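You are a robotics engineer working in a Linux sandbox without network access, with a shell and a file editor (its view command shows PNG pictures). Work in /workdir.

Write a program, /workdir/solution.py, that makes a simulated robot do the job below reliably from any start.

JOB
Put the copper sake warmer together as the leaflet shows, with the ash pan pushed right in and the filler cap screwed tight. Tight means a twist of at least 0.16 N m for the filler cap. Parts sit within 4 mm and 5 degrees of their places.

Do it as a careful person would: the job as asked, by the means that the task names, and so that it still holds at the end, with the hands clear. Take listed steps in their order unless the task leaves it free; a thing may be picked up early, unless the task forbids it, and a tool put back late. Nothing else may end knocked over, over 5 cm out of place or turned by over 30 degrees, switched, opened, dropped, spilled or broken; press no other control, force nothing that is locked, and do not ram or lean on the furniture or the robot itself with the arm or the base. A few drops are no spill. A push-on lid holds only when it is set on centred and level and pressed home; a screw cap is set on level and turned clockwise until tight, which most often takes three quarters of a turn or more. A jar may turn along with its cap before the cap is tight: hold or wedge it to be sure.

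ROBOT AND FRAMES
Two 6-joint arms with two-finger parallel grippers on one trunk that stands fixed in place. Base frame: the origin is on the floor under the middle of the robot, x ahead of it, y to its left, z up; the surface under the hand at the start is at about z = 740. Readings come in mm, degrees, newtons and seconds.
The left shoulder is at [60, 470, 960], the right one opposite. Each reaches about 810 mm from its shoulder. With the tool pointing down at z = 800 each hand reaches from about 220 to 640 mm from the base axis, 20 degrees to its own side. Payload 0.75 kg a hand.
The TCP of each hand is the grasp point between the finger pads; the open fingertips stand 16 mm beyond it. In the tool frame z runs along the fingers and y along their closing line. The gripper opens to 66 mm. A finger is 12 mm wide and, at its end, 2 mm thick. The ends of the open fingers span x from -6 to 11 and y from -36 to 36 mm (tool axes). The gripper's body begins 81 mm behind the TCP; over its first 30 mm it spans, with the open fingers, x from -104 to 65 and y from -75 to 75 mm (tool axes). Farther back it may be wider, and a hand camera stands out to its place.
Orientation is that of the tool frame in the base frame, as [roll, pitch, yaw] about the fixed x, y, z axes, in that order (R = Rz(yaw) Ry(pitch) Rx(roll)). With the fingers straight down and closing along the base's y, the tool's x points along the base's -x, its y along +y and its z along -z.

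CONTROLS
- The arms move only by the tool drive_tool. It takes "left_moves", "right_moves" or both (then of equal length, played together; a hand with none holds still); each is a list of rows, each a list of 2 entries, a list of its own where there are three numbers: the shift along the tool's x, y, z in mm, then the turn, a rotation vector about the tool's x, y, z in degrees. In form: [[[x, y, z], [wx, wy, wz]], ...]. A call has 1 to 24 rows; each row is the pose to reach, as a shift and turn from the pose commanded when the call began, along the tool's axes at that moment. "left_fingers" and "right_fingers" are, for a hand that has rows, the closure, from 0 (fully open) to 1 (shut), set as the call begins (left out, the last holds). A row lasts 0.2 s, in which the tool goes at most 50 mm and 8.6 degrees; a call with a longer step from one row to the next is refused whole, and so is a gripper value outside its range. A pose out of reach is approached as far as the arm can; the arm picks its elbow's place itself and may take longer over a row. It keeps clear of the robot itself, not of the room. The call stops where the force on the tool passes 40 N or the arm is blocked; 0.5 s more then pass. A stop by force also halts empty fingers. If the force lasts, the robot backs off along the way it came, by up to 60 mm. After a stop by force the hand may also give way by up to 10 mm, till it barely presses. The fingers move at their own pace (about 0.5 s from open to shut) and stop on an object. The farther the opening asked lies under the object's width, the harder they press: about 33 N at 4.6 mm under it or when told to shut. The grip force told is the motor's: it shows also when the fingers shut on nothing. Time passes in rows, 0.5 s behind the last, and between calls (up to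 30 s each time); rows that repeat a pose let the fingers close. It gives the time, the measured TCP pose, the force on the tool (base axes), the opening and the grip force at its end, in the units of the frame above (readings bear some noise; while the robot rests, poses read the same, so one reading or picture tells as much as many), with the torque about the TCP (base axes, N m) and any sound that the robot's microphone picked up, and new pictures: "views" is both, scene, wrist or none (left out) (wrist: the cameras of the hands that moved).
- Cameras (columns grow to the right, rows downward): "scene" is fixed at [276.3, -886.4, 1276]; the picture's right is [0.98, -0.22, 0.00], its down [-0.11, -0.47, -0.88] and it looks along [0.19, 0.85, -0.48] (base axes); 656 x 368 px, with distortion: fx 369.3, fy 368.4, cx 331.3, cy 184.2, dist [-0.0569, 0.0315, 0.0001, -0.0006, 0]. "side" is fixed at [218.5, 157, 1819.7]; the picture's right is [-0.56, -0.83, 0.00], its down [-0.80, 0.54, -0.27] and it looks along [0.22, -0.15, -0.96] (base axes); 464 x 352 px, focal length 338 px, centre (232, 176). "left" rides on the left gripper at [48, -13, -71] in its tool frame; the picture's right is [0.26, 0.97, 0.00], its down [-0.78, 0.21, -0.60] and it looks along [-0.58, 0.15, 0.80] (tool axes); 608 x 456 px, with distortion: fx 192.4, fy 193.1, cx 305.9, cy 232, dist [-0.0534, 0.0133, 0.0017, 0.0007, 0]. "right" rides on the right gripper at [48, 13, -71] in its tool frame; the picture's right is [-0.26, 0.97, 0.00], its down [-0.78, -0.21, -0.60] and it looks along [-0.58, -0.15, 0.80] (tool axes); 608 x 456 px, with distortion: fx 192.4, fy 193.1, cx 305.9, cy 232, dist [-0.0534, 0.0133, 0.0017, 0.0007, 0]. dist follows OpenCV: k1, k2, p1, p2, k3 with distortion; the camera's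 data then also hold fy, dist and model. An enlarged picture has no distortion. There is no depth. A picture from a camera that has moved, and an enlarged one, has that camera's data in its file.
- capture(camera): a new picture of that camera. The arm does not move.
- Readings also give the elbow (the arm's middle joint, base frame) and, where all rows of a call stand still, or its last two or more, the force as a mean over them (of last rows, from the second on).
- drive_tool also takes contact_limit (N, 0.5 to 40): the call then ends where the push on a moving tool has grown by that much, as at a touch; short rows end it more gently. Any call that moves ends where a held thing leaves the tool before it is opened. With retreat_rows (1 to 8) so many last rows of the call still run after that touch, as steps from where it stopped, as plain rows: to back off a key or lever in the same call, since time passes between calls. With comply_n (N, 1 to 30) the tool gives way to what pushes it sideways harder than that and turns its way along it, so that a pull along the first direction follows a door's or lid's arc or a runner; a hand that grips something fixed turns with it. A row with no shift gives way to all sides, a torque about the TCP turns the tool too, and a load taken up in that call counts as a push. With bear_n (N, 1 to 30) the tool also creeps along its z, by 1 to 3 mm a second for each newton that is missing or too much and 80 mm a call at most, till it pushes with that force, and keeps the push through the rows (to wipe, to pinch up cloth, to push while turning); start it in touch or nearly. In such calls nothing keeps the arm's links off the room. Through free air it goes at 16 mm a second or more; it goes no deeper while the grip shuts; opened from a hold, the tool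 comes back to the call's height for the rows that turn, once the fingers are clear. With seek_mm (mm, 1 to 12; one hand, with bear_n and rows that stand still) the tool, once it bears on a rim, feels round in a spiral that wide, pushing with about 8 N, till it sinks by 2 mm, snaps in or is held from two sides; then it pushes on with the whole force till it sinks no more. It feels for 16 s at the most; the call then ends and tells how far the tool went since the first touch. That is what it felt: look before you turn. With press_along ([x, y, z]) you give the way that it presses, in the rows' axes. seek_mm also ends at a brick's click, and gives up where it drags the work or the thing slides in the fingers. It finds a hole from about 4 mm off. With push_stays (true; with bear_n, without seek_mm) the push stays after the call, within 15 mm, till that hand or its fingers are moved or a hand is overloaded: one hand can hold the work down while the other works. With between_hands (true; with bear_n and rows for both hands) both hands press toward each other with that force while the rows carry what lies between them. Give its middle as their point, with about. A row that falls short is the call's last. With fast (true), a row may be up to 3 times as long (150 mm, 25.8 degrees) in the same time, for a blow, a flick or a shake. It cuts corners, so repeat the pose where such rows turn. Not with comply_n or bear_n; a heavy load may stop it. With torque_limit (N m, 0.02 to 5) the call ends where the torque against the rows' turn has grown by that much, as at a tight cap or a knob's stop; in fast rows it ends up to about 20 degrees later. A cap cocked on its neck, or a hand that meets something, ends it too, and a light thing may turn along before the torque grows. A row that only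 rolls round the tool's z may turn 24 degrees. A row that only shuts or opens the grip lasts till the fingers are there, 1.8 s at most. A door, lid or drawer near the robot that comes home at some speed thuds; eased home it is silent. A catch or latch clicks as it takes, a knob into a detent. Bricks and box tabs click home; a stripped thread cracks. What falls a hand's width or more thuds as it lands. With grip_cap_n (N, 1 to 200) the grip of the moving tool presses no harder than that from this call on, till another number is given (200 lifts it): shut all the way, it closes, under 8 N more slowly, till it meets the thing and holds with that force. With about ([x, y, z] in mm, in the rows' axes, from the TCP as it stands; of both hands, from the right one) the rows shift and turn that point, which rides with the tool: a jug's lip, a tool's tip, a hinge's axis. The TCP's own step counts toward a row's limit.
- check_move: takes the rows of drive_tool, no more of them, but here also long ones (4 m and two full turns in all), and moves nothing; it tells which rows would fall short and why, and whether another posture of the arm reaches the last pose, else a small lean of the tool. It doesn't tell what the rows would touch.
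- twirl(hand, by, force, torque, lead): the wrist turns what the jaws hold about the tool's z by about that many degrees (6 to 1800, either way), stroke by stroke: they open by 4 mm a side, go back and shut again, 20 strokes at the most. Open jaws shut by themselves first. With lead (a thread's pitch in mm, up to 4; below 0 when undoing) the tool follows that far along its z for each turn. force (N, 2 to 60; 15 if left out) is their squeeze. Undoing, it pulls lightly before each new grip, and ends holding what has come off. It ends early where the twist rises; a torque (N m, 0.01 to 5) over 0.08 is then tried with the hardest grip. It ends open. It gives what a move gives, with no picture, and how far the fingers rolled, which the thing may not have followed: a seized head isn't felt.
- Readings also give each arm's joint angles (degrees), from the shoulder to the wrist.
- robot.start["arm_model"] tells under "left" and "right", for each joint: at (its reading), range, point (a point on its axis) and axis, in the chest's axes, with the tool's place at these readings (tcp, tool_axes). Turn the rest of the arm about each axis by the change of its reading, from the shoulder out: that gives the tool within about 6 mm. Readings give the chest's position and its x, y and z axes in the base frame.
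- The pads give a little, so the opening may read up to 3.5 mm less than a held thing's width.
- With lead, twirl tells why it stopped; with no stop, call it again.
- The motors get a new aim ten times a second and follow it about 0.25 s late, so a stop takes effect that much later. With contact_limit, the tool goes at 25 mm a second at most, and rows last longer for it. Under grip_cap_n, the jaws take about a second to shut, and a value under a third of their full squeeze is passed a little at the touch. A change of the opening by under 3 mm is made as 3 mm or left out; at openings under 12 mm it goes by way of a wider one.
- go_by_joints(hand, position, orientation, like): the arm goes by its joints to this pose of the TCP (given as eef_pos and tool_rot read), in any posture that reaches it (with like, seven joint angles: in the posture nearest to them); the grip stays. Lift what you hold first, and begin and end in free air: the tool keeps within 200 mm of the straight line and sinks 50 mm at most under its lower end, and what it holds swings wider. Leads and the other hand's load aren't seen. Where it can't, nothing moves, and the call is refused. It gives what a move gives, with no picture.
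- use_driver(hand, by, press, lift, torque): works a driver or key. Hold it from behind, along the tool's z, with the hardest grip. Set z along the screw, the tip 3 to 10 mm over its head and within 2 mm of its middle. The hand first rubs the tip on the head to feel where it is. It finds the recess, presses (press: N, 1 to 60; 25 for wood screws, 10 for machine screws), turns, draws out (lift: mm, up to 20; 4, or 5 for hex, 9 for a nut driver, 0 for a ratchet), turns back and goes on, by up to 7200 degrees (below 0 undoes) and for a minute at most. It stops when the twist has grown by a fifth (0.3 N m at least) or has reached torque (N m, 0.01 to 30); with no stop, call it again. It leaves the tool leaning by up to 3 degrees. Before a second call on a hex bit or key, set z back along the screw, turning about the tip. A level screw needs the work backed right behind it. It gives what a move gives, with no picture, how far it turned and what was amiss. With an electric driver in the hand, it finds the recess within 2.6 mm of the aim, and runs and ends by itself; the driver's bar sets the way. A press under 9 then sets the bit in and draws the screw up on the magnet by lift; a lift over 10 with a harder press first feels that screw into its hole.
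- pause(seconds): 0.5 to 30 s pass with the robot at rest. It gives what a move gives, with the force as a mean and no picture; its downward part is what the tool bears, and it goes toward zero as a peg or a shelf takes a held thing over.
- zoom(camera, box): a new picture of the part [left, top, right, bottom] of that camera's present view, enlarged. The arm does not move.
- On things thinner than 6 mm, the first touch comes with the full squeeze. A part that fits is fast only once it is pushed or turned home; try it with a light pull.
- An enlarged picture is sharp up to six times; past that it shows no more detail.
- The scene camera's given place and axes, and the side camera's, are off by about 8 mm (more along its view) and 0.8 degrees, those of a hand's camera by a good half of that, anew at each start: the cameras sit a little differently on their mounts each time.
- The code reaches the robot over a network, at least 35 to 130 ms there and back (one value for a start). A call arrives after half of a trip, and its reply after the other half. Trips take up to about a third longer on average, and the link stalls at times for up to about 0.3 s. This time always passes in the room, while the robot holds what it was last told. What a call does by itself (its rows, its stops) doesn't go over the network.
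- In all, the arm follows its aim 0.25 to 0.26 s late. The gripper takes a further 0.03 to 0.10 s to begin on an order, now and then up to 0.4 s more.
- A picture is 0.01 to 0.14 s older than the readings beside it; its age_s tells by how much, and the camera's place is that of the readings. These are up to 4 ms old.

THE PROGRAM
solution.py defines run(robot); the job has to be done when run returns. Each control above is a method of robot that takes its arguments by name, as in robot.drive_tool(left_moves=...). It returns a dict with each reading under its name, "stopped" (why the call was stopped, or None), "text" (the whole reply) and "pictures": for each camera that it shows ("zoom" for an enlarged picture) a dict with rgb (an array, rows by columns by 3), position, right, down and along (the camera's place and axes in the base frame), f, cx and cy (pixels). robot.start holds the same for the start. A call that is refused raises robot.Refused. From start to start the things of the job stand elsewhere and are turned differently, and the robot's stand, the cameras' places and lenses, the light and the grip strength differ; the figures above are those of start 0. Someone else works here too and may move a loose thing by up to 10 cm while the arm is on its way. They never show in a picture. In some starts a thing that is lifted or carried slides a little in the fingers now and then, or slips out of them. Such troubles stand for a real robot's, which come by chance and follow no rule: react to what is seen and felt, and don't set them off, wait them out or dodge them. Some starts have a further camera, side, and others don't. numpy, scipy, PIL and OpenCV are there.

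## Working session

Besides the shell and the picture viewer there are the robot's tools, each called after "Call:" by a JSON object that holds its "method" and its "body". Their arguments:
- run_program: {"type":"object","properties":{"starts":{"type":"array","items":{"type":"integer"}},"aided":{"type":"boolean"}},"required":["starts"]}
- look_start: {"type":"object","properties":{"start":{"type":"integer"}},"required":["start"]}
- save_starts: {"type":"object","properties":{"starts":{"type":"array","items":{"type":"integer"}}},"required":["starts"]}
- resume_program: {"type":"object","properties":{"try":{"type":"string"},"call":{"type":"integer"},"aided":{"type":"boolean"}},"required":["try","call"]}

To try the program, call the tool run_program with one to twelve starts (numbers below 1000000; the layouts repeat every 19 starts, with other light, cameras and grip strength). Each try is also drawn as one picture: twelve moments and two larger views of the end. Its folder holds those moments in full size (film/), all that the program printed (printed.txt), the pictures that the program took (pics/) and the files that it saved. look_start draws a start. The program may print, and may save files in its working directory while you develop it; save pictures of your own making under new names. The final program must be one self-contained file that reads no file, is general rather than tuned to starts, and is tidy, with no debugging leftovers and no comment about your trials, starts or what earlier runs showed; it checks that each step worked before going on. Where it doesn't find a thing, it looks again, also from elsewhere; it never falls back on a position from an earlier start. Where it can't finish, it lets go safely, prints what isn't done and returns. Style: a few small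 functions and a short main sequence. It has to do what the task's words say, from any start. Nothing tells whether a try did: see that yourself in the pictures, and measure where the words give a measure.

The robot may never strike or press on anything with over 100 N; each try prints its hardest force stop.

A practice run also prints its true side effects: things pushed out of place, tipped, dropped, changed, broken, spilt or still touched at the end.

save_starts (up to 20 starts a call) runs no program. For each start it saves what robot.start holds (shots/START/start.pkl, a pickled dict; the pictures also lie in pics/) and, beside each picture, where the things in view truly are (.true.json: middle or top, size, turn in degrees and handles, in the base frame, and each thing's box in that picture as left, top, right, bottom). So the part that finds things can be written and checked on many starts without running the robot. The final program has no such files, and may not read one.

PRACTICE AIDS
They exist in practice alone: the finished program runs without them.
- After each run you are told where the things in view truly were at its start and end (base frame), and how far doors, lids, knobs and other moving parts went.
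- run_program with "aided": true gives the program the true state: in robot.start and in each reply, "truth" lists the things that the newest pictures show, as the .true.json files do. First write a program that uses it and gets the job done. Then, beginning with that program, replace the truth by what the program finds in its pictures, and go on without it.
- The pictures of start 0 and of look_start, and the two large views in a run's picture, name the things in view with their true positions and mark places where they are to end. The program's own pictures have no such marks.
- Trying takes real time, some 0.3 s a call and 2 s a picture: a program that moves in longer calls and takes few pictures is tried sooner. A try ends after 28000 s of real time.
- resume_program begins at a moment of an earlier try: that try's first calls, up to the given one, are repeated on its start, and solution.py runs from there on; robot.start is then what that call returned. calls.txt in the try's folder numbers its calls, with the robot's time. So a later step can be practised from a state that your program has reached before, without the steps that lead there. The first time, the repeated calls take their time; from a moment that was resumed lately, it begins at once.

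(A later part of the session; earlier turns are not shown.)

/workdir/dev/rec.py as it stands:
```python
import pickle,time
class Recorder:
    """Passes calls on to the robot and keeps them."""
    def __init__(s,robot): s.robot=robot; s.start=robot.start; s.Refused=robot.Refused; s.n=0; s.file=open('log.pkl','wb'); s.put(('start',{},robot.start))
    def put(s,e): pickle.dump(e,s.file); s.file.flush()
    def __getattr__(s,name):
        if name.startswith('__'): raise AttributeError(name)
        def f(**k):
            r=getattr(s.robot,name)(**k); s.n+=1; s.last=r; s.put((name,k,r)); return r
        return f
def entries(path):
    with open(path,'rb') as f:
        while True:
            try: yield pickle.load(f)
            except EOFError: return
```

```bash
cd /workdir; cat src/i_job.py dev/hooks.py dev/tr.sh dev/build.py
```

```text
# ---------------------------------------------------------------- the leaflet's steps

def line_up(scene, part, host, mouth, way, eyes):
    """Brings a held part to just before the pose mouth of its host, which it is to enter along the way."""
    scene.look(part.carrier, [part, host], np.vstack([part.corners, host.corners]))
    bring(part, host.world @ pose(-5 * way) @ mouth, 2, way, 2)
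    for _ in range(3):
        front = part.corners[np.argsort(part.corners @ host.world[:3, :3] @ way)[-len(part.corners) // 4:]]
        for eye in eyes:
            scene.look(eye, [part, host], np.vstack([around(point, 12) for point in front]), 0.3)
        goal = host.world @ pose(-3 * way) @ mouth
        if astray(part, goal, host.world[:3, :3] @ way) < 0.7:
            return
        bring(part, goal, 0.6, host.world[:3, :3] @ way)


def leave(scene, part, host, place):
    """Lets go of a part and sees that it sits at its place."""
    arm = part.carrier
    part.put(host.world @ place, (1, 1, 4, 1, 1, 0.01), host)
    let_go(arm, part.hold.opening)
    scene.look(arm, [part], np.vstack([around(point, 15) for point in part.corners]))
    miss = gap(place, part.T)
    scene.debug = miss
    if norm(miss[:3]) > 30 or norm(miss[3:]) > 40:
        raise Setback(f"the {part.name} does not sit in its place")


def seat(scene, arm, part, host, place, depth):
    """Lowers a part by depth into its place in the host."""
    place = fetch(scene, arm, part, host, place, (depth + 25) * UP)
    line_up(scene, part, host, raised(place, depth), -UP, [arm])
    bring(part, host.world @ raised(place, max(0, depth - 8)), speed=20)
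    if depth > 8:
        bring(part, host.world @ place, speed=30)
    leave(scene, part, host, place)


def slide_in(scene):
    pan, body, arm = scene.pan, scene.body, scene.left
    place, way = pose((FIRE_HOLE, -47.4, 12.6)), np.array([0.0, 1, 0])
    fetch(scene, arm, pan, body, place, body.world[:3, :3] @ (-112 * way))
    scene.right.travel(tool_pose(apply(body.world, (45, -135, 130)), heading(body.world[:, 0]) + 165, 20), SAFE)
    line_up(scene, pan, body, pose(-96 * way) @ place, way, [scene.right, arm])
    for left in (86, 40, 0):
        bring(pan, body.world @ pose(-left * way) @ place, speed=25)
        scene.look(scene.right, [pan, body], pan.corners)
    arm.move(body.world @ place @ inv(pan.T), force=body.world[:3, :3] @ (6 * way))
    scene.look(scene.right, [pan, body], pan.corners)
    leave(scene, pan, body, place)


def screw_on(scene):
    cap, body, arm = scene.cap, scene.body, scene.right
    place = fetch(scene, arm, cap, body, pose((NECK, 0, 127)), 36 * UP, [0])
    line_up(scene, cap, body, raised(place, 11), -UP, [arm])
    arm.move(body.world @ raised(place, 3) @ inv(cap.T), 20, force=-3 * UP)
    reply = arm.call("twirl", hand=arm.name, by=720, force=15, torque=0.24, lead=2)
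    scene.debug = reply["text"]
    arm.command = arm.reading
    leave(scene, cap, body, place)


def recover(scene, setback):
    """Frees the hands, and finds again what has gone missing."""
    lost = [setback.part] if isinstance(setback, Missing) else []
    for arm in scene.arms:
        for part in [part for part in scene.parts if part.carrier is arm]:
            if part not in lost and abs(arm.opening - part.hold.width) < 5:
                put_down(scene, part, next(free_spots(scene, part, pan_lane(scene.body.world))))
            else:
                part.stand(part.world, 20)
                lost = [part]
        if arm.world[2, 3] < SAFE - 20:
            let_go(arm, min(66, arm.opening + 16))
    for part in lost:
        scene.search(part)


def steps(scene):
    left, right, body, cover = scene.left, scene.right, scene.body, scene.cover
    yield "the body", lambda: draw_near(scene, 12)
    yield "the ash pan", lambda: slide_in(scene)
    yield "the fire pot", lambda: seat(scene, left, scene.pot, body, pose((FIRE_HOLE, 0, 72)), 54)
    yield "the briquette", lambda: seat(scene, left, scene.briquette, scene.pot, pose(42 * UP), 34)
    yield "the grill", lambda: seat(scene, left, scene.grill, body, pose((FIRE_HOLE, 0, 116)), 10)
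    yield "the bath cover", lambda: seat(scene, right, cover, body, pose((BATH, 0, 119)), 7)
    for beaker, x in zip(scene.beakers, (-33, 33)):
        yield "a beaker", lambda: seat(scene, right, beaker, cover, pose((x, 23.9, -66)), 76)
    for lid, beaker in zip(scene.lids, scene.beakers):
        yield "a beaker lid", lambda: seat(scene, right, lid, beaker, pose(109 * UP), 7)
    yield "the thermometer", lambda: seat(scene, left, scene.thermometer, cover, pose((36, -37, -59.7)), 69.7)
    yield "the filler cap", lambda: screw_on(scene)


"""Logging, overlays and checkpoints for practice runs."""
from dbg import *
import rec,os,traceback,copy,sys
LOG=open('trace.txt','w'); CASES=open('cases.pkl','wb'); ST={'S':None,'R':None,'view':None,'drawn':[],'base':0}
def say(*a):
    print('#%d'%(ST['R'].n+ST['base']),*a,file=LOG,flush=True)
def flush():
    v=ST['view']
    if v is not None and ST['drawn']:
        os.makedirs('ov',exist_ok=True)
        im=(255*(v.rgb[:,:,::-1]/255.)**.6).astype(np.uint8)
        for px,col in ST['drawn']:
            for u in px: cv2.circle(im,tuple((u*16).round().astype(int)),9,col,-1,cv2.LINE_AA,4)
        cv2.imwrite('ov/%03d.jpg'%v.n,im,[1,92])
    ST['view']=None; ST['drawn']=[]
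_view=Arm.view
def view(s,points=None):
    flush(); v=_view(s,points); v.n=ST['R'].n+ST['base']; ST['view']=v; return v
Arm.view=view
_match=Scene.match; _compare=Scene.compare
def compare(s,v,t):
    r=_compare(s,v,t); ST['last']=r; return r
def match(s,v,t,*a,**k):
    before=inv(v.arm.camera.world)@t.world; ok=_match(s,v,t,*a,**k); sh=ST['last'][0]
    if v is ST['view'] and sh is not None:
        key=lambda x:getattr(x,'name',None) or v.arm.opening
        others=[x for x in s.known()+[v.arm.fingers] if x is not t]; G=ST['last'][1][0]
        pickle.dump(dict(n=v.n-ST['base'],name=key(t),prior=before,T=inv(v.arm.camera.world)@t.world,ok=ok,share=sh,cam=v.arm.camera.world,carrier=getattr(t.carrier,'name',None),screens=[(key(x),inv(x.world)@v.arm.camera.world) for x in others]),CASES); CASES.flush()
        T=inv(v.arm.camera.world)@t.world; E=visible(v,t.shape,T,s.screens(v.arm,t))
        ST['drawn'].append((v.pixels(apply(T,E[:,:3])),(0,255,0) if ok else (0,0,255)))
        if not ST.get('quiet') and (t is not v.arm.fingers or sh<.55): say('  see',getattr(t,'name','fingers'),'%.2f n%d'%(sh,len(E)),gap(before,T).round(1) if ok else 'NO')
    return ok
Scene.match=match; Scene.compare=compare
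_tour=Scene.tour
def tour(s,*a):
    ST['quiet']=True; r=_tour(s,*a); ST['quiet']=False; return r
Scene.tour=tour
_move=Arm.move
def move(s,goal,*a,**k):
    n=ST['R'].n; w=s.world; r=_move(s,goal,*a,**k)
    if not ST.get('quiet'): say('  mv',s.name[0],twist(w,goal)[:3].round(0),'miss',twist(goal,s.world).round(1),'F',np.round(r[s.name+'_wrist_force']),'w%.1f'%s.opening,r['stopped'] or '',k.get('force','') if k.get('force') is not None else '')
    return r
Arm.move=move
_grip=Arm.grip
def grip(s,o,*a,**k):
    _grip(s,o,*a,**k); say('  grip',o,'->',s.opening)
Arm.grip=grip
def traced(name):
    f=getattr(M,name)
    def g(*a,**k):
        say(name,*[x.name for x in a if hasattr(x,'name')],*['tilt%.0f hd%.0f'%(np.degrees(np.arccos(-x[2,2])),heading(x[:3,1])-90) for x in a if name=='take' and isinstance(x,np.ndarray)]); return f(*a,**k)
    setattr(M,name,g)
for n in ('take','set_aside','carry','leave','line_up','seat','draw_near','recover','slide_in','screw_on'):
    if hasattr(M,n): traced(n)
def save(S,tag):
    R=S.robot; S.robot=None
    for a in S.arms: a.robot=None
    pickle.dump((S,R.n+ST['base']),open('ck_%s.pkl'%tag,'wb')); S.robot=R
    for a in S.arms: a.robot=R
    say('CHECKPOINT',tag)
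def begin(robot,ck=None):
    R=ST['R']=rec.Recorder(robot)
    if ck is None: S=Scene(R)
    else:
        S,ST['base']=pickle.load(open(ck,'rb')); S.robot=R
        for a in S.arms: a.robot=R
        F=Scene(rec_fake())
        for p,q in zip(S.parts,F.parts):
            for k,v in vars(q).items():
                if k not in('belief','carrier','T','span','found') and not isinstance(v,(Thing,Arm)): setattr(p,k,v)
    ST['S']=S; return S
def rec_fake(): return Fake(pickle.load(open('/workdir/shots/0/start.pkl','rb')))
class guard:
    def __enter__(s): return s
    def __exit__(s,t,e,tb):
        flush()
        if t: say(''.join(traceback.format_exception(t,e,tb)[-4:])); print('FAILED',repr(e)[:200])
        return True

def go(robot,ck=None,first=0,last=99,tries=2):
    S=begin(robot,ck)
    with guard():
        if ck is None: S.survey(); save(S,'0')
        for k,(name,step) in enumerate(M.steps(S)):
            if not first<=k<=last: continue
            for t in range(tries):
                try: step(); break
                except Setback as e:
                    say('SETBACK',e); print('setback',k,e)
                    if t==tries-1: raise
                    M.recover(S,e)
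            say('DONE',name,getattr(S,'debug','')); S.debug=''; save(S,str(k+1))
        S.clear_for(None)
#!/bin/bash
# tr.sh RUN FROM TO : trace lines of calls FROM..TO
sed 's/  */ /g; s/\[ /[/g; s/\. /  /g; s/\.\]/]/g; s/  */ /g; s/ \]/]/g; s/-0 /0 /g' /workdir/runs/$1*/trace.txt | awk -v a=$2 -v b=$3 '/^#/{n=substr($1,2)+0} n>=a&&n<=b' | cut -c1-${4:-140}
import glob
def text(): return ''.join(open(f).read() for f in sorted(glob.glob('/workdir/src/[a-z]_*.py'))).rstrip()+'\n'
def load():
    open('/workdir/dev/main.py','w').write(text())
    import importlib,sys
    sys.path.insert(0,'/workdir/dev'); importlib.invalidate_caches()
    return importlib.import_module('main')
```

```bash
cd /workdir; ls runs/018_start9/ runs/018_start9/ov | head -80; grep -n CHECKPOINT runs/018_start9/trace.txt; N=$(grep "CHECKPOINT 1" runs/018_start9/trace.txt | sed 's/#\([0-9]*\).*/\1/'); dev/tr.sh 018 $N 999 | head -120
```

```text
runs/018_start9/:
calls.txt
cases.pkl
ck_0.pkl
ck_1.pkl
film
film.png
log.pkl
ov
pics
printed.txt
solution.py
trace.txt

runs/018_start9/ov:
003.jpg
005.jpg
007.jpg
009.jpg
011.jpg
013.jpg
016.jpg
018.jpg
020.jpg
022.jpg
024.jpg
026.jpg
031.jpg
033.jpg
040.jpg
044.jpg
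049.jpg
055.jpg
057.jpg
061.jpg
065.jpg
070.jpg
075.jpg
077.jpg
083.jpg
087.jpg
092.jpg
097.jpg
099.jpg
103.jpg
107.jpg
112.jpg
117.jpg
119.jpg
129.jpg
135.jpg
137.jpg
149.jpg
153.jpg
155.jpg
163.jpg
170.jpg
173.jpg
185.jpg
187.jpg
189.jpg
191.jpg
193.jpg
195.jpg
199.jpg
201.jpg
206.jpg
213.jpg
215.jpg
216.jpg
9:#26 CHECKPOINT 0
150:#149 CHECKPOINT 1
#149 see body 0.74 n591 [0.1 2 0.7 -0.2 0 1]
#149 DONE the body 
#149 CHECKPOINT 1
#149 slide_in
#149 take left ash pan tilt30 hd90
#150 grip 34 -> 33.9
#151 mv l [17 415 -39] miss [-2.3 1.2 -1.1 -0.9 0.3 -0.1] F [8 0 1] w33.9 
#152 mv l [2 -1 -142] miss [0 -1.9 0.3 -0.6 0.3 -0] F [2 0 5] w33.9 
#153 see ash pan 0.63 n398 [0.2 -0.1 1 0.3 0.3 -0]
#154 mv l [1 1 -41] miss [-0.7 0.7 0.2 0.5 0 -0.1] F [0 0 4] w33.9 
#155 see ash pan 0.23 n288 NO
#155 see ash pan 0.46 n212 [-2.7 14.6 3.4 1.1 0.1 2]
#156 mv l [14 0 -2] miss [3.3 0.2 0.7 -0.2 -0.2 -0.1] F [-4 0 5] w33.9 
#157 mv l [-3 0 -1] miss [-1.2 0.2 0.1 -0.1 -0.1 0.1] F [9 0 -6] w33.9 
#158 mv l [1 0 -28] miss [5.9 -1.7 3.7 -0.2 -0.9 0.3] F [1 -1 4] w33.9 
#159 mv l [-6 2 -4] miss [-3 -1.3 -2 0.4 0.4 -0.5] F [4 0 4] w33.9 
#160 mv l [3 1 2] miss [-0.8 0.2 -0.2 0.1 0.2 0.2] F [-1 0 -8] w33.9 
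#161 grip 0 -> 15.4
#162 mv l [0 0 60] miss [-1.7 0.4 -1.9 -0.2 0.5 -0.1] F [2 0 -10] w15.4 
#163 see ash pan 0.46 n187 [-0.4 0.4 3.2 -6.9 -0.6 1]
#163 carry ash pan
#164 mv l [0 0 97] miss [-1.6 1.1 -0.7 0.2 0 -0] F [3 0 -9] w15.4 
#165 mv l [-130 -311 1] miss [2 3.2 -3.1 0.7 -0.4 0.5] F [-3 7 -1] w15.4 
#166 mv l [-2 -3 -148] miss [1.9 -2.2 3 -0.3 -0.1 0.2] F [-4 5 4] w15.4 
#167 mv r [16 237 -35] miss [1.6 -0.3 -4.2 -0.9 0.1 0.1] F [-5 -6 -2] w29.4 
#168 mv r [15 238 -31] miss [1.1 -0.6 -3.9 -0.7 0.3 -0.2] F [-6 -13 -4] w29.4 
#168 mv r [32 475 -70] miss [1.1 -0.6 -3.9 -0.7 0.3 -0.2] F [-6 -13 -4] w29.4 
#169 mv r [-1 1 -106] miss [0.7 -0.2 1.1 -0.2 0 0.1] F [-1 0 3] w29.4 
#169 line_up ash pan body
#170 see ash pan 0.45 n156 [1.5 1 5.5 1.5 2.9 -0.8]
#170 see body 0.51 n25 [-1.2 0.4 -1.6 -0.1 0 -0.1]
#171 mv l [9 2 -8] miss [-6.6 -5.4 2.3 0 -0.4 -1] F [-14 11 16] w15.7 
#172 mv l [7 5 -2] miss [-4.7 -6.3 1.9 -0.5 0.2 -1.2] F [-15 10 16] w15.4 
#173 see ash pan 0.20 n393 NO
#173 see ash pan 0.22 n393 NO
#173 SETBACK the ash pan is not where it was
#173 recover
#174 mv l [0 0 0] miss [0.2 -0.1 -0.1 0 0.1 0] F [-14 9 16] w15.4 
#175 grip 31.4 -> 31.4
#176 mv l [0 0 45] miss [11.6 8.1 -2.5 0 -0.1 1.3] F [3 -6 -9] w31.4 
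#177 mv r [0 0 0] miss [-0.5 -0.4 -1.9 -0.2 0.1 -0] F [0 1 4] w29.4 
#178 grip 45.4 -> 45.4
#179 mv r [0 0 45] miss [-1.9 0 0.4 0.2 -0.3 0.3] F [1 0 -7] w45.4 
#180 mv r [0 0 65] miss [-1.5 1.2 -1.4 0 0 0.3] F [1 1 -6] w45.4 
#181 mv r [-15 -238 36] miss [-0.9 1 2.6 1 -0.2 0] F [8 8 1] w45.4 
#182 mv r [-14 -239 33] miss [-1.1 0.2 -0.2 0.6 0.6 0.2] F [-6 0 -6] w45.4 
#182 mv r [-29 -476 71] miss [-1.1 0.2 -0.2 0.6 0.6 0.2] F [-6 0 -6] w45.4 
#195 slide_in
#195 take left ash pan tilt30 hd90
#196 grip 34 -> 34.6
#197 mv l [-34 -239 -20] miss [0.8 2 -1.4 0.7 0 -0] F [-3 6 -0] w34.6 
#198 mv l [-1 -2 -142] miss [0.7 -0.6 0 0.1 0 -0.1] F [0 -1 3] w34.6 
#199 see ash pan 0.59 n399 [0.9 -2.6 0.2 0.3 -0.1 -0.2]
#200 mv l [-2 0 -40] miss [0.8 -1 -1.4 0 -0.1 -0] F [0 -1 4] w34.6 
#201 see ash pan 0.64 n300 [-0.1 -0.5 -0.4 0 0 0.1]
#202 mv l [-1 1 -31] miss [1.2 -1.4 1.4 -0.2 -0.5 0] F [-3 5 5] w34.6 
#203 mv l [-1 1 -1] miss [-0.9 0.1 -0.4 -0.2 0.1 0.2] F [1 0 2] w34.6 
#204 grip 0 -> 15.4
#205 mv l [0 0 60] miss [-0.2 -1 -1.4 0.2 0.3 -0.3] F [2 0 -9] w15.4 
#206 see ash pan 0.59 n196 [0.6 2 -1.2 0.1 0.8 -0.5]
#206 carry ash pan
#207 mv l [0 0 99] miss [-0.9 0.2 2.7 -0.3 0.1 0.1] F [1 -1 -9] w15.4 
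#208 mv l [-8 8 -3] miss [0 1.5 -1.6 0.2 -0.4 0] F [6 -10 -5] w15.4 
#209 mv l [0 -1 -141] miss [1.1 -1.9 1.8 -0.1 0.1 0.2] F [-4 6 3] w15.4 
#210 mv r [17 237 -35] miss [2.1 -0.3 -2.4 -1.1 -0.2 0] F [-5 -6 -4] w45.4 
#211 mv r [15 238 -33] miss [2 -0.3 -4.6 -0.7 -0.2 -0] F [-6 -13 -3] w45.4 
#211 mv r [35 475 -70] miss [2 -0.3 -4.6 -0.7 -0.2 -0] F [-6 -13 -3] w45.4 
#212 mv r [-2 0 -105] miss [0.1 -1.5 0.6 0.1 0.1 -0.4] F [2 2 4] w45.4 
#212 line_up ash pan body
#213 see ash pan 0.55 n192 [0.7 0.2 -0.1 0 0.1 -0.6]
#213 see body 0.61 n42 [-2 0.4 -1 -0.1 0 -0]
#214 mv l [10 1 -3] miss [0.8 0.3 0 0 -0.3 -0.2] F [-3 6 4] w15.4 
#215 see ash pan 0.73 n367 [-2.9 1.1 0.7 0 -1 0.8]
#215 see body 0.83 n40 [1.6 0 -0.6 0 0 0.1]
#216 see ash pan 0.60 n164 [0.3 -0.9 -0.1 0.1 0.1 0.2]
#216 SETBACK the body is not where it was
#216 File "/workdir/dev/hooks.py", line 51, in g
 say(name,*[x.name for x in a if hasattr(x,'name')],*['tilt%.0f hd%.0f'%(np.degrees(np.arccos(-x[2,2])),heading(x[:3,1])-90) for x in a if n
 ~^^^^^^^^
 File "/workdir/dev/main.py", line 1015, in line_up
 scene.look(eye, [part, host], np.vstack([around(point, 12) for point in front]), 0.3)
 ~~~~~~~~~~^^^^^^^^^^^^^^^^^^^^^^^^^^^^^^^^^^^^^^^^^^^^^^^^^^^^^^^^^^^^^^^^^^^^^^^^^^^
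 File "/workdir/dev/main.py", line 802, in look
 raise Missing(thing)
main.Missing: the body is not where it was
```

```bash
cd /workdir; cat dev/mont.py; python3 dev/mont.py /tmp/m.jpg 3 runs/018_start9/ov/{153,155,163,170,173,213}.jpg; python3 dev/mont.py /tmp/m2.jpg 2 runs/018_start9/ov/{215,216}.jpg
```

```text
import cv2,numpy as np,sys
def mont(ims,out,cols=3,size=(608,456),names=None):
    r=[]
    for k,i in enumerate(ims):
        s=min(size[0]/i.shape[1],size[1]/i.shape[0]); i=cv2.resize(i,None,fx=s,fy=s,interpolation=cv2.INTER_AREA if s<1 else cv2.INTER_CUBIC)
        c=np.zeros((size[1],size[0],3),np.uint8); i=i[:size[1],:size[0]]; c[:i.shape[0],:i.shape[1]]=i
        if names is not None: cv2.putText(c,str(names[k]),(4,16),0,0.55,(0,255,255),1,cv2.LINE_AA)
        r.append(c)
    while len(r)%cols: r.append(r[0]*0)
    cv2.imwrite(out,np.vstack([np.hstack(r[i:i+cols]) for i in range(0,len(r),cols)]))
if __name__=='__main__':
    mont([cv2.imread(f) for f in sys.argv[3:]],sys.argv[1],int(sys.argv[2]),names=[f.split('/')[-1] for f in sys.argv[3:]])
```

View /tmp/m.jpg

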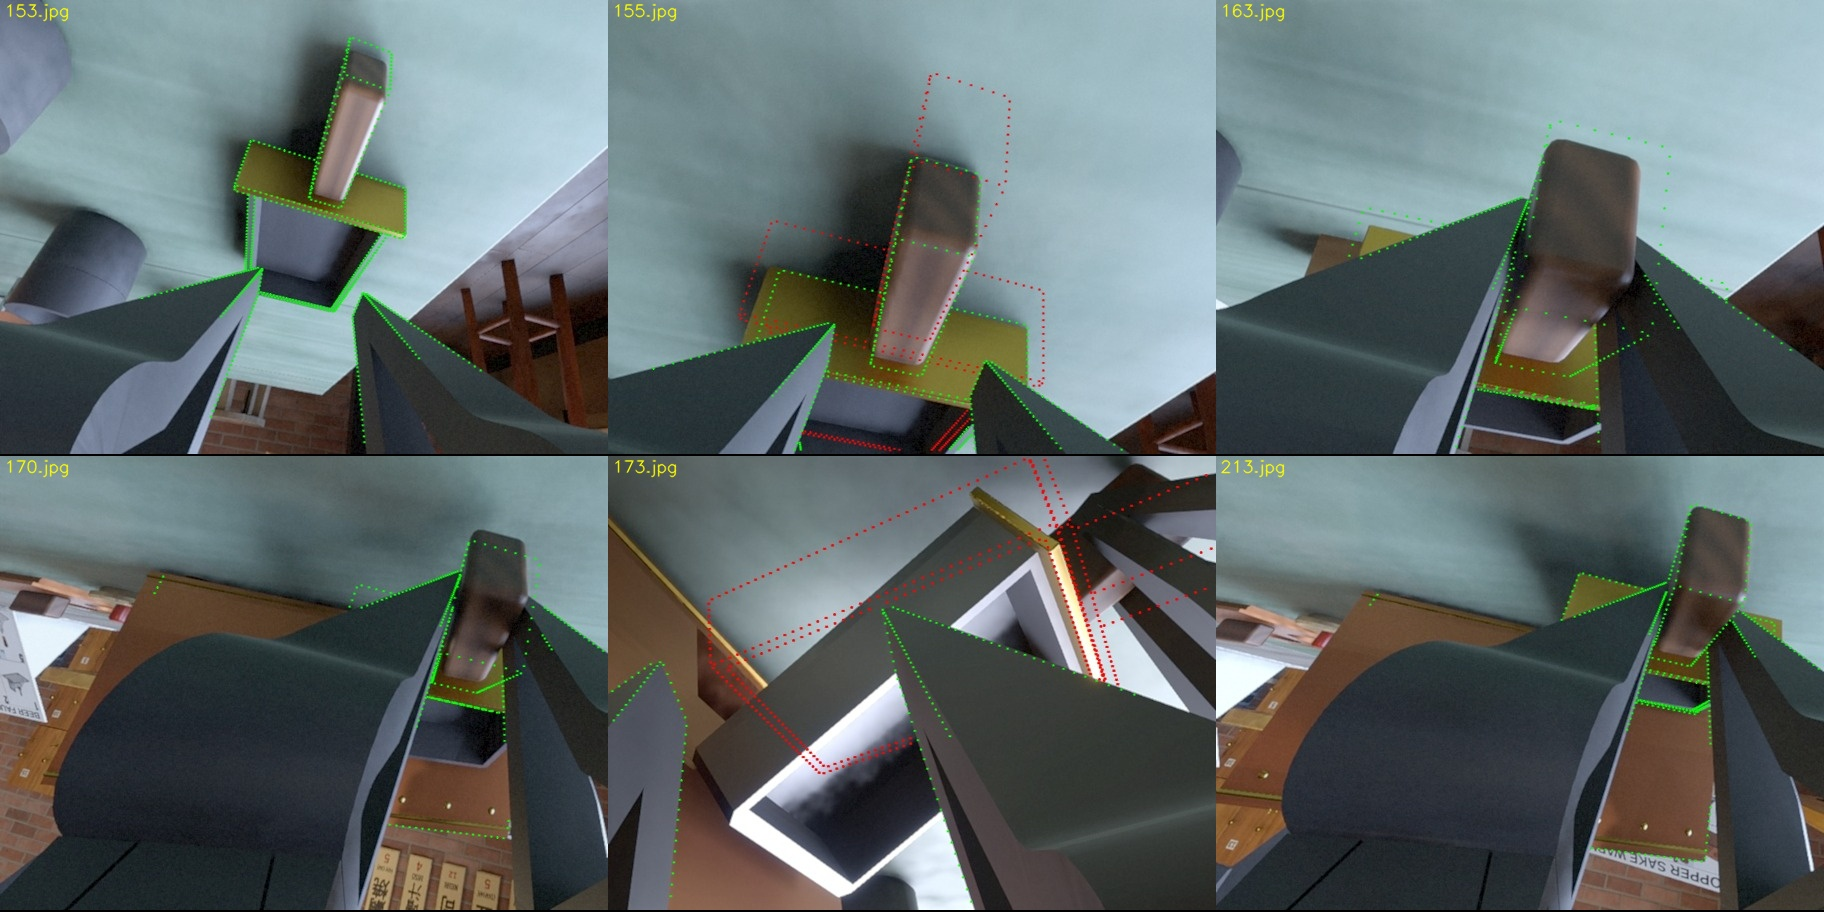

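View /tmp/m2.jpg

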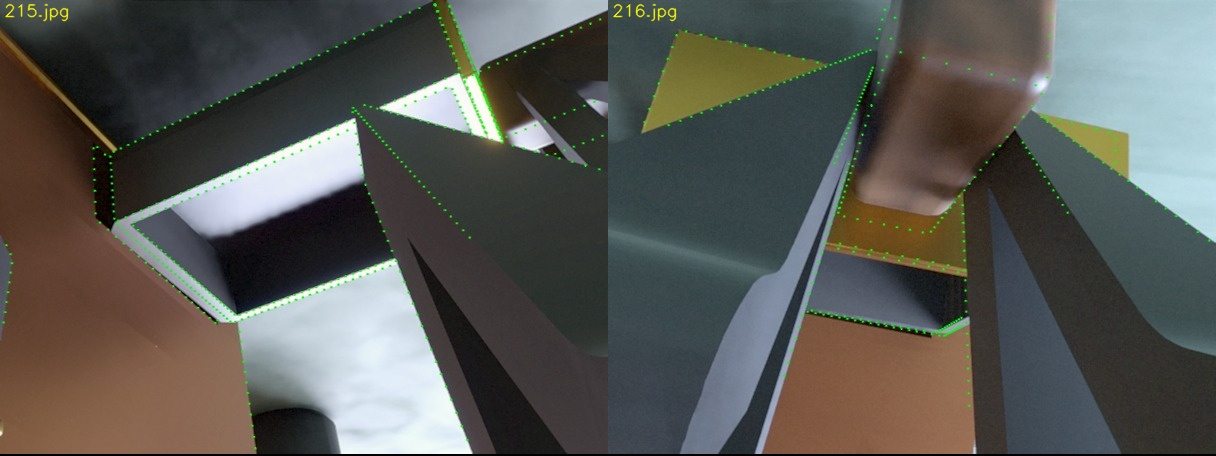

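```bash
cd /workdir; dev/tr.sh 018 26 75 | head -70; cat runs/018_start9/printed.txt | tail -5; python3 dev/mont.py /tmp/m.jpg 3 runs/018_start9/ov/{031,033,040,044,049,153}.jpg
```

```text
#26 see body 0.72 n89 [0.8 0.4 0.1 0.1 -0.1 0]
#26 see bath cover 0.83 n571 [1.5 -0.4 0.3 0 -0.2 0]
#26 see beaker 0.62 n72 [0.1 -0.1 0.1 0 0 -0]
#26 see beaker 0.55 n236 [-0.3 -0.2 -0.8 -0.1 0.1 0]
#26 see beaker lid 0.62 n238 [0.4 0 0.3 0 -0.1 -0]
#26 CHECKPOINT 0
#26 draw_near
#26 set_aside ash pan
#26 take left ash pan tilt15 hd90
#27 mv r [-70 -139 48] miss [-1.5 -0.2 1.2 0.7 0 -0.1] F [2 0 -4] w65.9 
#28 grip 34 -> 33.9
#29 mv l [100 -287 -75] miss [-2.2 3.7 -8.7 1.1 0.9 -0.1] F [-6 8 -0] w33.9 
#30 mv l [2 -4 -134] miss [-1.6 0.5 -0.6 0.5 0.1 0.2] F [1 0 4] w33.9 
#31 see ash pan 0.62 n374 [-1.1 -0.8 0.8 0.1 0.1 0.1]
#32 mv l [2 1 -40] miss [0.1 -2.2 0.8 0 -0.1 -0.3] F [1 0 4] w33.9 
#33 see ash pan 0.62 n194 [-0.4 0.2 0 0.1 0.2 0.2]
#34 mv l [0 2 -5] miss [0.6 -0.5 -0.1 -0.2 -0.1 -0.4] F [0 0 4] w33.9 
#35 mv l [-1 0 -28] miss [2.2 -2 1.5 -0.3 0 0.2] F [-4 4 4] w33.9 
#36 mv l [-2 2 -1] miss [1.9 -0.5 0.3 -0.2 -0.3 -0] F [7 -7 -7] w33.9 
#37 mv l [-2 1 -0] miss [-0.3 -0.8 0.3 -0.4 0.1 0.1] F [7 -7 -7] w33.9 
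#38 grip 0 -> 15.4
#39 mv l [0 0 60] miss [0 -0.6 -1 0 0 0.1] F [1 -1 -9] w15.4 
#40 see ash pan 0.62 n190 [1.5 3.4 -1.2 0.5 0.7 -1]
#40 carry ash pan
#41 mv l [0 0 98] miss [-0.6 0.3 0.9 -0.1 -0.1 -0.1] F [4 -3 -7] w15.4 
#42 mv l [20 261 -1] miss [-2 -2.6 -1.4 -1 0.3 0.1] F [-7 0 -4] w15.4 
#43 mv l [2 3 -129] miss [-1.1 -0.5 1.9 -0.2 0.2 -0.4] F [1 0 4] w15.4 
#44 see ash pan 0.64 n190 [0.1 0.2 0 0.3 0 -0.1]
#45 mv l [1 0 -27] miss [4.8 1.3 0.8 0.2 -0.6 0.2] F [-7 1 4] w15.4 
#46 mv l [0 0 0] miss [0.5 -0.1 -0.2 0 -0.1 -0] F [-3 1 6] w15.4 
#47 grip 34 -> 34.6
#48 mv l [0 0 45] miss [4.5 0.3 2.5 0 -0.7 0] F [1 -1 -9] w34.6 
#49 see ash pan 0.60 n344 [-1.7 -2.4 2 0.3 0.4 1.3]
#49 set_aside beaker lid
#49 take right beaker lid tilt15 hd30
#50 mv l [0 0 169] miss [0.1 1 2.4 0.6 -0.5 0.5] F [3 1 -6] w34.6 
#51 mv l [-131 24 68] miss [1.1 -0.6 0.9 -0.3 -0.4 -0.4] F [4 -1 -3] w34.6 
#52 grip 34 -> 33.9
#53 mv r [152 283 -74] miss [1.5 0.4 -7.5 -1.1 0.4 0.1] F [-9 -7 -2] w33.9 
#54 mv r [-1 0 -139] miss [1.3 -0.5 1.1 -0.1 0 -0.1] F [0 1 4] w33.9 
#55 see beaker lid 0.78 n235 [-1.2 -0.7 1.1 0 0 -0]
#56 mv r [-1 0 -42] miss [-0.2 0.2 0.4 0.1 0.2 -0.1] F [0 1 4] w33.9 
#57 see beaker lid 0.86 n230 [0.2 0.2 0.1 0 0 0]
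#58 mv r [0 0 -18] miss [0.8 0.1 0.5 0 -0.2 0] F [2 2 4] w33.9 
#59 grip 0 -> 13.4
#60 mv r [0 0 60] miss [-0.4 0.4 1 0.3 -0.2 0.2] F [1 1 -7] w13.4 
#61 see beaker lid 0.88 n170 [-0.1 -0.6 0.3 -0.1 0.1 0]
#61 carry beaker lid
#62 mv r [0 0 95] miss [-1 -0.3 -1.3 0 0.2 -0.1] F [0 0 -7] w13.4 
#63 mv r [12 -52 1] miss [0 0.4 0.8 0.4 0 0] F [12 6 -1] w13.4 
#64 mv r [0 0 -132] miss [-0.9 -1.3 -2 -0.7 0.7 0] F [-3 -1 4] w13.4 
#65 see beaker lid 0.89 n170 [0 0 -0.1 0 0.1 -0]
#66 mv r [1 1 -23] miss [1 0.3 2.1 0.4 -0.7 -0.1] F [2 2 4] w13.4 
#67 mv r [0 0 0] miss [-0.3 -0.1 -0.3 -0.1 0.1 0] F [0 2 4] w13.4 
#68 grip 34 -> 34.2
#69 mv r [0 0 45] miss [0.2 0.3 0.1 -0.1 0.2 0.2] F [-1 0 -8] w34.2 
#70 see beaker lid 0.85 n235 [-1 0.1 0.9 0 0 -0]
#70 set_aside beaker lid
#70 take right beaker lid tilt15 hd60
#71 grip 34 -> 34.2
#72 mv r [0 0 160] miss [-0.6 -0.5 1.4 0.1 0 0] F [2 1 -7] w34.2 
#73 mv r [-97 196 -1] miss [1.3 0.5 -4.5 -0.5 -0.2 -0.1] F [-8 -12 -3] w34.2 
#74 mv r [-1 -1 -142] miss [1.7 -1.1 0.6 -0.1 -0.2 -0.2] F [0 1 2] w34.2 
#75 see beaker lid 0.78 n233 [-1.4 -1.2 0.8 0.1 0 0]
setback 1 the ash pan is not where it was
setback 1 the body is not where it was
FAILED Missing('the body is not where it was')
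```

View /tmp/m.jpg

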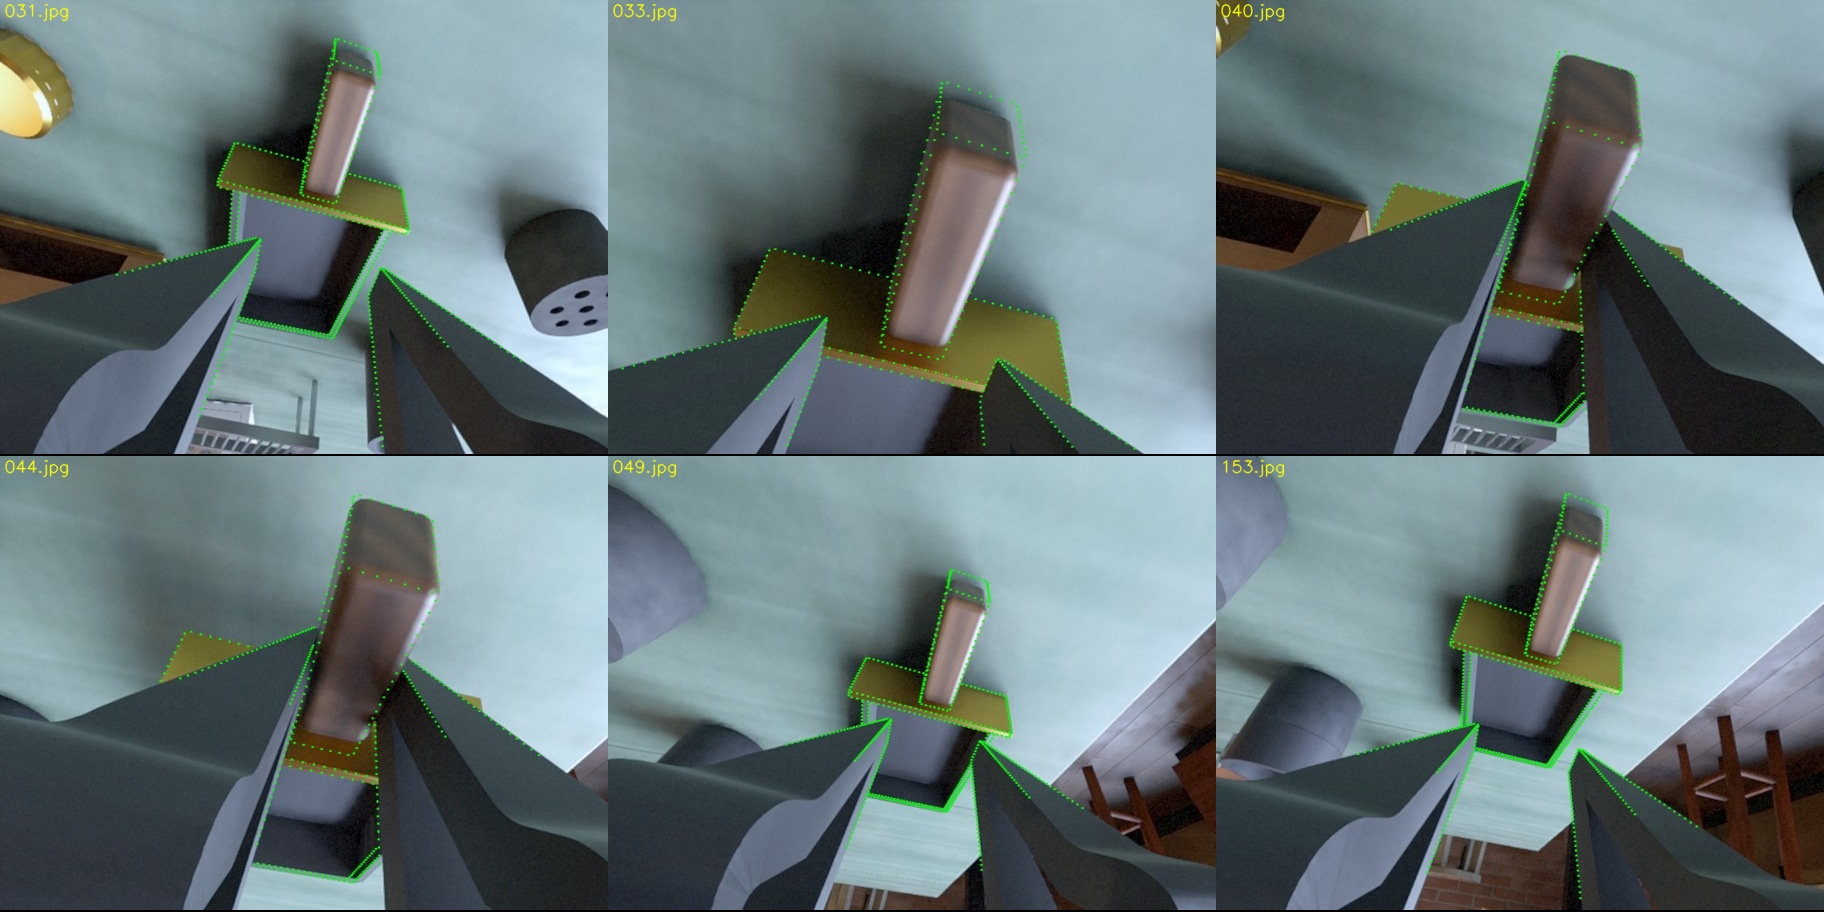

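```bash
cd /workdir; cat dev/dims.py dev/pm.py dev/cases.py dev/c1.py dev/dbg.py dev/rec.py dev/replay.py
```

```text
from dbg import *
def refine(make,D,sd,groups,scales=(4,3,2,1.5,1,1,.8),verbose=True):
    """groups: list of dict(T=T_cam_obj, S=prior cov, views=[(view,args,screens)]). make(*args,**D)."""
    keys=[k for k in D if sd.get(k,sd.get('*',0))>0]; D=dict(D); D0=dict(D); n=len(keys); N=n+6*len(groups)
    for g in groups: g['T0']=g['T']
    for sc in scales:
        H=np.zeros((N,N)); b=np.zeros(N); cache={}; shares=[]
        for i,k in enumerate(keys): w=1/sd.get(k,sd.get('*'))**2; H[i,i]=w; b[i]=w*(D0[k]-D[k])
        for gi,g in enumerate(groups):
            sl=np.r_[np.arange(n),n+6*gi+np.arange(6)]; W=inv(g['S']); H[np.ix_(sl[n:],sl[n:])]+=W; b[sl[n:]]+=W@gap(g['T'],g['T0'])
            for v,args,screens,*C in g['views']:
                T=C[0]@g['T'] if C else g['T']; eye=inv(T)[:3,3]
                if args not in cache: cache[args]=[make(*args,**D)]+[make(*args,**{**D,k:D[k]+1e-3}) for k in keys]
                shp=cache[args]; E=shp[0].outline(eye); ok=v.contains(apply(T,E[:,:3]))&~shp[0].hides(E[:,:3],eye,-.15)
                for s,back in screens: ok[ok]&=~s.hides(apply(back@T,E[ok,:3]),back[:3,3],.5)
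                if ok.sum()<5: continue
                U,nr,ch=v.linearise(E[ok],T); JD=[]
                for s in shp[1:]:
                    E2=s.outline(eye); JD.append(((v.pixels(apply(T,E2[ok,:3]))-U)*nr).sum(1)/1e-3 if len(E2)==len(E) else np.zeros(ok.sum()))
                J=np.c_[np.array(JD).T,np.einsum('ij,ijk->ik',nr,ch)]
                pl,st=edge_peaks(v,U,nr,int(2.5*sc)+2); near=st*np.exp(-.5*(pl/sc)**2); w=J.T/(near.sum(1)+.25)/(3*sc**2)
                H[np.ix_(sl,sl)]+=w*near.sum(1)@J; b[sl]+=w@(near*pl).sum(1); shares.append((st*np.exp(-.5*pl**2)).max(1).mean())
        d=solve(H,b)
        for i,k in enumerate(keys): D[k]+=d[i]
        for gi,g in enumerate(groups): g['T']=g['T']@nudge(d[n+6*gi:n+6*gi+6])
    e=np.sqrt(np.diag(inv(H)))
    if verbose: print(' '.join(f'{k}={D[k]:.2f}({e[i]:.2f})' for i,k in enumerate(keys)),'share',np.mean(shares).round(3))
    return D
from dims import *
D={
'body':dict(L=125.2,W=70,H=125,bx0=-12.5,bx1=116.7,by=61.8,hx=-72,hr=28.7,lx=22,ly=50,lr=3.5,s0=-107.9,s1=-36.8,sz0=10.9,sz1=38.2,nx=165,nr=11,nt=10,cr=15,cz0=121,cz1=125,p0=18.5,p1=87.5,pz0=48.4,pz1=84.5,nz=138),
'ash pan':dict(w=35,y1=73.5,y0=-22.6,h=24,t=3.1,pw=40,pt=2.9,pz0=0,ph=31,hw=6.8,hy=-73,hz0=3,hz1=27,z0=0),
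'fire pot':dict(r=28,ri=23.2,h=76,hc=75.3,r0=27.9,z0=.2),
'briquette':dict(r=22,h=46,hr=2.9,R=12.5,z0=.5),
'grill':dict(a=27,b=56,h=64,z0=54,ia=19,ib=45,lx=22,ly=50,lr=2.75,f=0),
'bath cover':dict(a=69,b=66.9,z0=7,z1=10,x1=-33,x2=33,hy=24,hr=24.8,tx=36,ty=-37,tr=3.06,k0=-43,k1=-2,ky0=-35.6,ky1=-22.1,kh=33),
'beaker':dict(r=24,ri=21,h=116,hc=115.5,z0=.5),
'beaker lid':dict(r=25,z0=7,z1=11,rt=23,zt=13,kr=7,kz=27,kt=6,h=29),
'filler cap':dict(r=15.5,zt=16,rt=13.5,h=19,z0=0),
'thermometer':dict(r=18,z0=69.7,z1=82.6,rt=16.1,h=84,sr=2.2),
}
def body(L,W,H,bx0,bx1,by,hx,hr,lx,ly,lr,s0,s1,sz0,sz1,nx,nr,nt,cr,cz0,cz1,p0,p1,pz0,pz1,nz):
    s=Shape(4).box(-L,L,-W,W,0,H,False).rect(bx0,bx1,-by,by,H).ring(hr,H,hx).panel(s0,s1,-W,sz0,sz1).panel(p0,p1,-W,pz0,pz1)
    for x in(-lx,lx):
        for y in(-ly,ly): s.ring(lr,H,hx+x,y)
    return s.drum(nr,cz1,nz-1,nx).ring(nt,nz,nx).drum(cr,cz0,cz1,nx).ring(cr,cz1,nx).block(L,nx+13,-12,12,70,cz0)
def pan(w,y1,y0,h,t,pw,pt,pz0,ph,hw,hy,hz0,hz1,z0):
    return Shape().box(-w,w,y0,y1,z0,h).rect(t-w,w-t,y0+t,y1-t,h).box(-pw,pw,y0-pt,y0,pz0,ph).box(-hw,hw,hy,y0-pt,hz0,hz1)
def pot(r,ri,h,hc,r0,z0): return Shape().drum(r-.0,z0+.3,hc).ring(r,hc).ring(ri,h).ring(r0,z0)
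def briq(r,h,hr,R,z0): return Shape().drum(r,z0,h).ring(r,h).ring(r,z0).ring(hr,h)
def grill(a,b,h,z0,ia,ib,lx,ly,lr,f):
    s=Shape().box(-a,a,-b,b,z0,h).rect(-ia,ia,-ib,ib,h)
    for x in(-lx,lx):
        for y in(-ly,ly): s.drum(lr,f,z0,x,y).ring(lr,f,x,y)
    return s
def cover(a,b,z0,z1,x1,x2,hy,hr,tx,ty,tr,k0,k1,ky0,ky1,kh):
    return Shape().box(-a,a,-b,b,z0,z1).ring(hr,z1,x1,hy).ring(hr,z1,x2,hy).ring(tr,z1,tx,ty).box(k0,k1,ky0,ky1,z1,kh)
def beaker(r,ri,h,hc,z0): return Shape().drum(r,z0,hc).ring(r,hc).ring(ri,h).ring(r,z0)
def lid(r,z0,z1,rt,zt,kr,kz,kt,h): return Shape(2).drum(r,z0,z1).ring(r,z0).ring(r,z1).ring(rt,zt).drum(kr,zt,kz).ring(kr,zt).ring(kt,h)
def cap(r,zt,rt,h,z0): return Shape(2).drum(r,z0,zt).ring(r,z0).ring(r,zt).ring(rt,h)
def therm(r,z0,z1,rt,h,sr): return Shape(2).drum(r,z0,z1).ring(r,z0).ring(r,z1).ring(rt,h).drum(sr,45,z0)
MK={'body':body,'ash pan':pan,'fire pot':pot,'briquette':briq,'grill':grill,'bath cover':cover,'beaker':beaker,'beaker lid':lid,'filler cap':cap,'thermometer':therm}
from dbg import *
from rec import entries
from mont import mont
import types,glob,sys
S0=Scene(Fake(pickle.load(open('/workdir/shots/0/start.pkl','rb'))))
SH={p.name:p.shape for p in S0.parts}; FS={}
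def shape(k):
    if isinstance(k,str): return SH[k]
    k=round(k,1)
    if k not in FS: FS[k]=finger_shape(k)
    return FS[k]
def cases(run,keep=lambda c:True):
    cs=[c for c in entries(run+'/cases.pkl') if keep(c)]; need={c['n'] for c in cs}
    for i,(n,k,r) in enumerate(entries(run+'/log.pkl')):
        if i in need:
            v=View(r['pictures']['zoom'],S0.left)
            for c in cs:
                if c['n']==i: yield dict(c,view=v,shape=shape(c['name']),scr=[(shape(k),B) for k,B in c['screens']],run=run)
from cases import *
rng=np.random.default_rng(1); rows={}
for run in sorted(sum((glob.glob('/workdir/runs/'+a) for a in sys.argv[1:]),[])):
  for c in cases(run,lambda c:isinstance(c['name'],str)):
    sp=np.diag([3,3,1,.3,.3,2.])**2
    r=best_fit(c['view'],c['shape'],c['T'],sp,c['scr'])
    if r is None: continue
    bad=[]
    for k in range(8):
        a=k*np.pi/4; d=rng.uniform(25,100); q=best_fit(c['view'],c['shape'],c['T']@pose([d*np.cos(a),d*np.sin(a),0]),np.diag([5,5,1,.3,.3,3.])**2,c['scr'])
        if q is not None and norm(gap(q[0],r[0])[:3])>8: bad.append(q[1])
    rows.setdefault(c['name'],[]).append('%d:%.0f/%.0f'%(c['n'],100*r[1],100*max(bad,default=0)))
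for k,v in rows.items(): print(k,' '.join(v))
import pickle,numpy as np,cv2
import build; M=build.load()
from main import *
np.set_printoptions(precision=2,suppress=True,linewidth=220)
KEY={'copper warmer body':'body','ash pan':'ash pan','iron fire pot':'fire pot','charcoal briquette':'briquette','snack grill':'grill','bath cover':'bath cover','tin beaker':'beaker','beaker lid':'beaker lid','sake thermometer':'thermometer','filler cap':'filler cap'}
def tpose(t):
    T=pose([*t['centre'][:2],t['foot_top_z'][0]],[0,0,t['yaw']])
    return T@pose([-27.5,0,0]) if KEY[t['name']]=='body' else T
class Fake:
    def __init__(s,start): s.start=start
def overlay(S,view,things,k=1,gain=.6,text=''):
    im=(255*(view.rgb[:,:,::-1]/255.)**gain).astype(np.uint8); im=cv2.resize(im,None,fx=k,fy=k,interpolation=cv2.INTER_CUBIC)
    for th in things:
        th,T,col=th if isinstance(th,tuple) else (th,inv(view.arm.camera.world)@th.world,(0,255,0))
        E=visible(view,th.shape,T,S.screens(view.arm,th))
        for u in (view.pixels(apply(T,E[:,:3]))+.5)*k-.5: cv2.circle(im,tuple((u*16).round().astype(int)),10,col,-1,cv2.LINE_AA,4)
    cv2.putText(im,text,(4,im.shape[0]-8),0,.55,(0,255,255),1,cv2.LINE_AA)
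    return im
def undistorted(p,f=None):
    K=np.array([[p['f'],0,p['cx']],[0,p['fy'],p['cy']],[0,0,1]]); K2=K.copy(); K2[1,1]=p['f']
    return dict(p,rgb=cv2.undistort(p['rgb'],K,np.array(p['dist']),None,K2))
import pickle,time
class Recorder:
    """Passes calls on to the robot and keeps them."""
    def __init__(s,robot): s.robot=robot; s.start=robot.start; s.Refused=robot.Refused; s.n=0; s.file=open('log.pkl','wb'); s.put(('start',{},robot.start))
    def put(s,e): pickle.dump(e,s.file); s.file.flush()
    def __getattr__(s,name):
        if name.startswith('__'): raise AttributeError(name)
        def f(**k):
            r=getattr(s.robot,name)(**k); s.n+=1; s.last=r; s.put((name,k,r)); return r
        return f
def entries(path):
    with open(path,'rb') as f:
        while True:
            try: yield pickle.load(f)
            except EOFError: return
"""Runs a try's solution.py against its recorded replies, in /tmp/replay."""
import sys,os,shutil,runpy
sys.path.insert(0,'/workdir/dev')
from rec import entries
run=os.path.abspath(sys.argv[1]); shutil.rmtree('/tmp/replay',ignore_errors=True); os.makedirs('/tmp/replay'); os.chdir('/tmp/replay')
class Robot:
    class Refused(Exception): pass
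    def __init__(s): s.es=entries(run+'/log.pkl'); s.start=next(s.es)[2]
    def __getattr__(s,name):
        def f(**k):
            n,_,r=next(s.es); assert n==name,(n,name); return r
        return f
runpy.run_path(run+'/solution.py')['run'](Robot())
```

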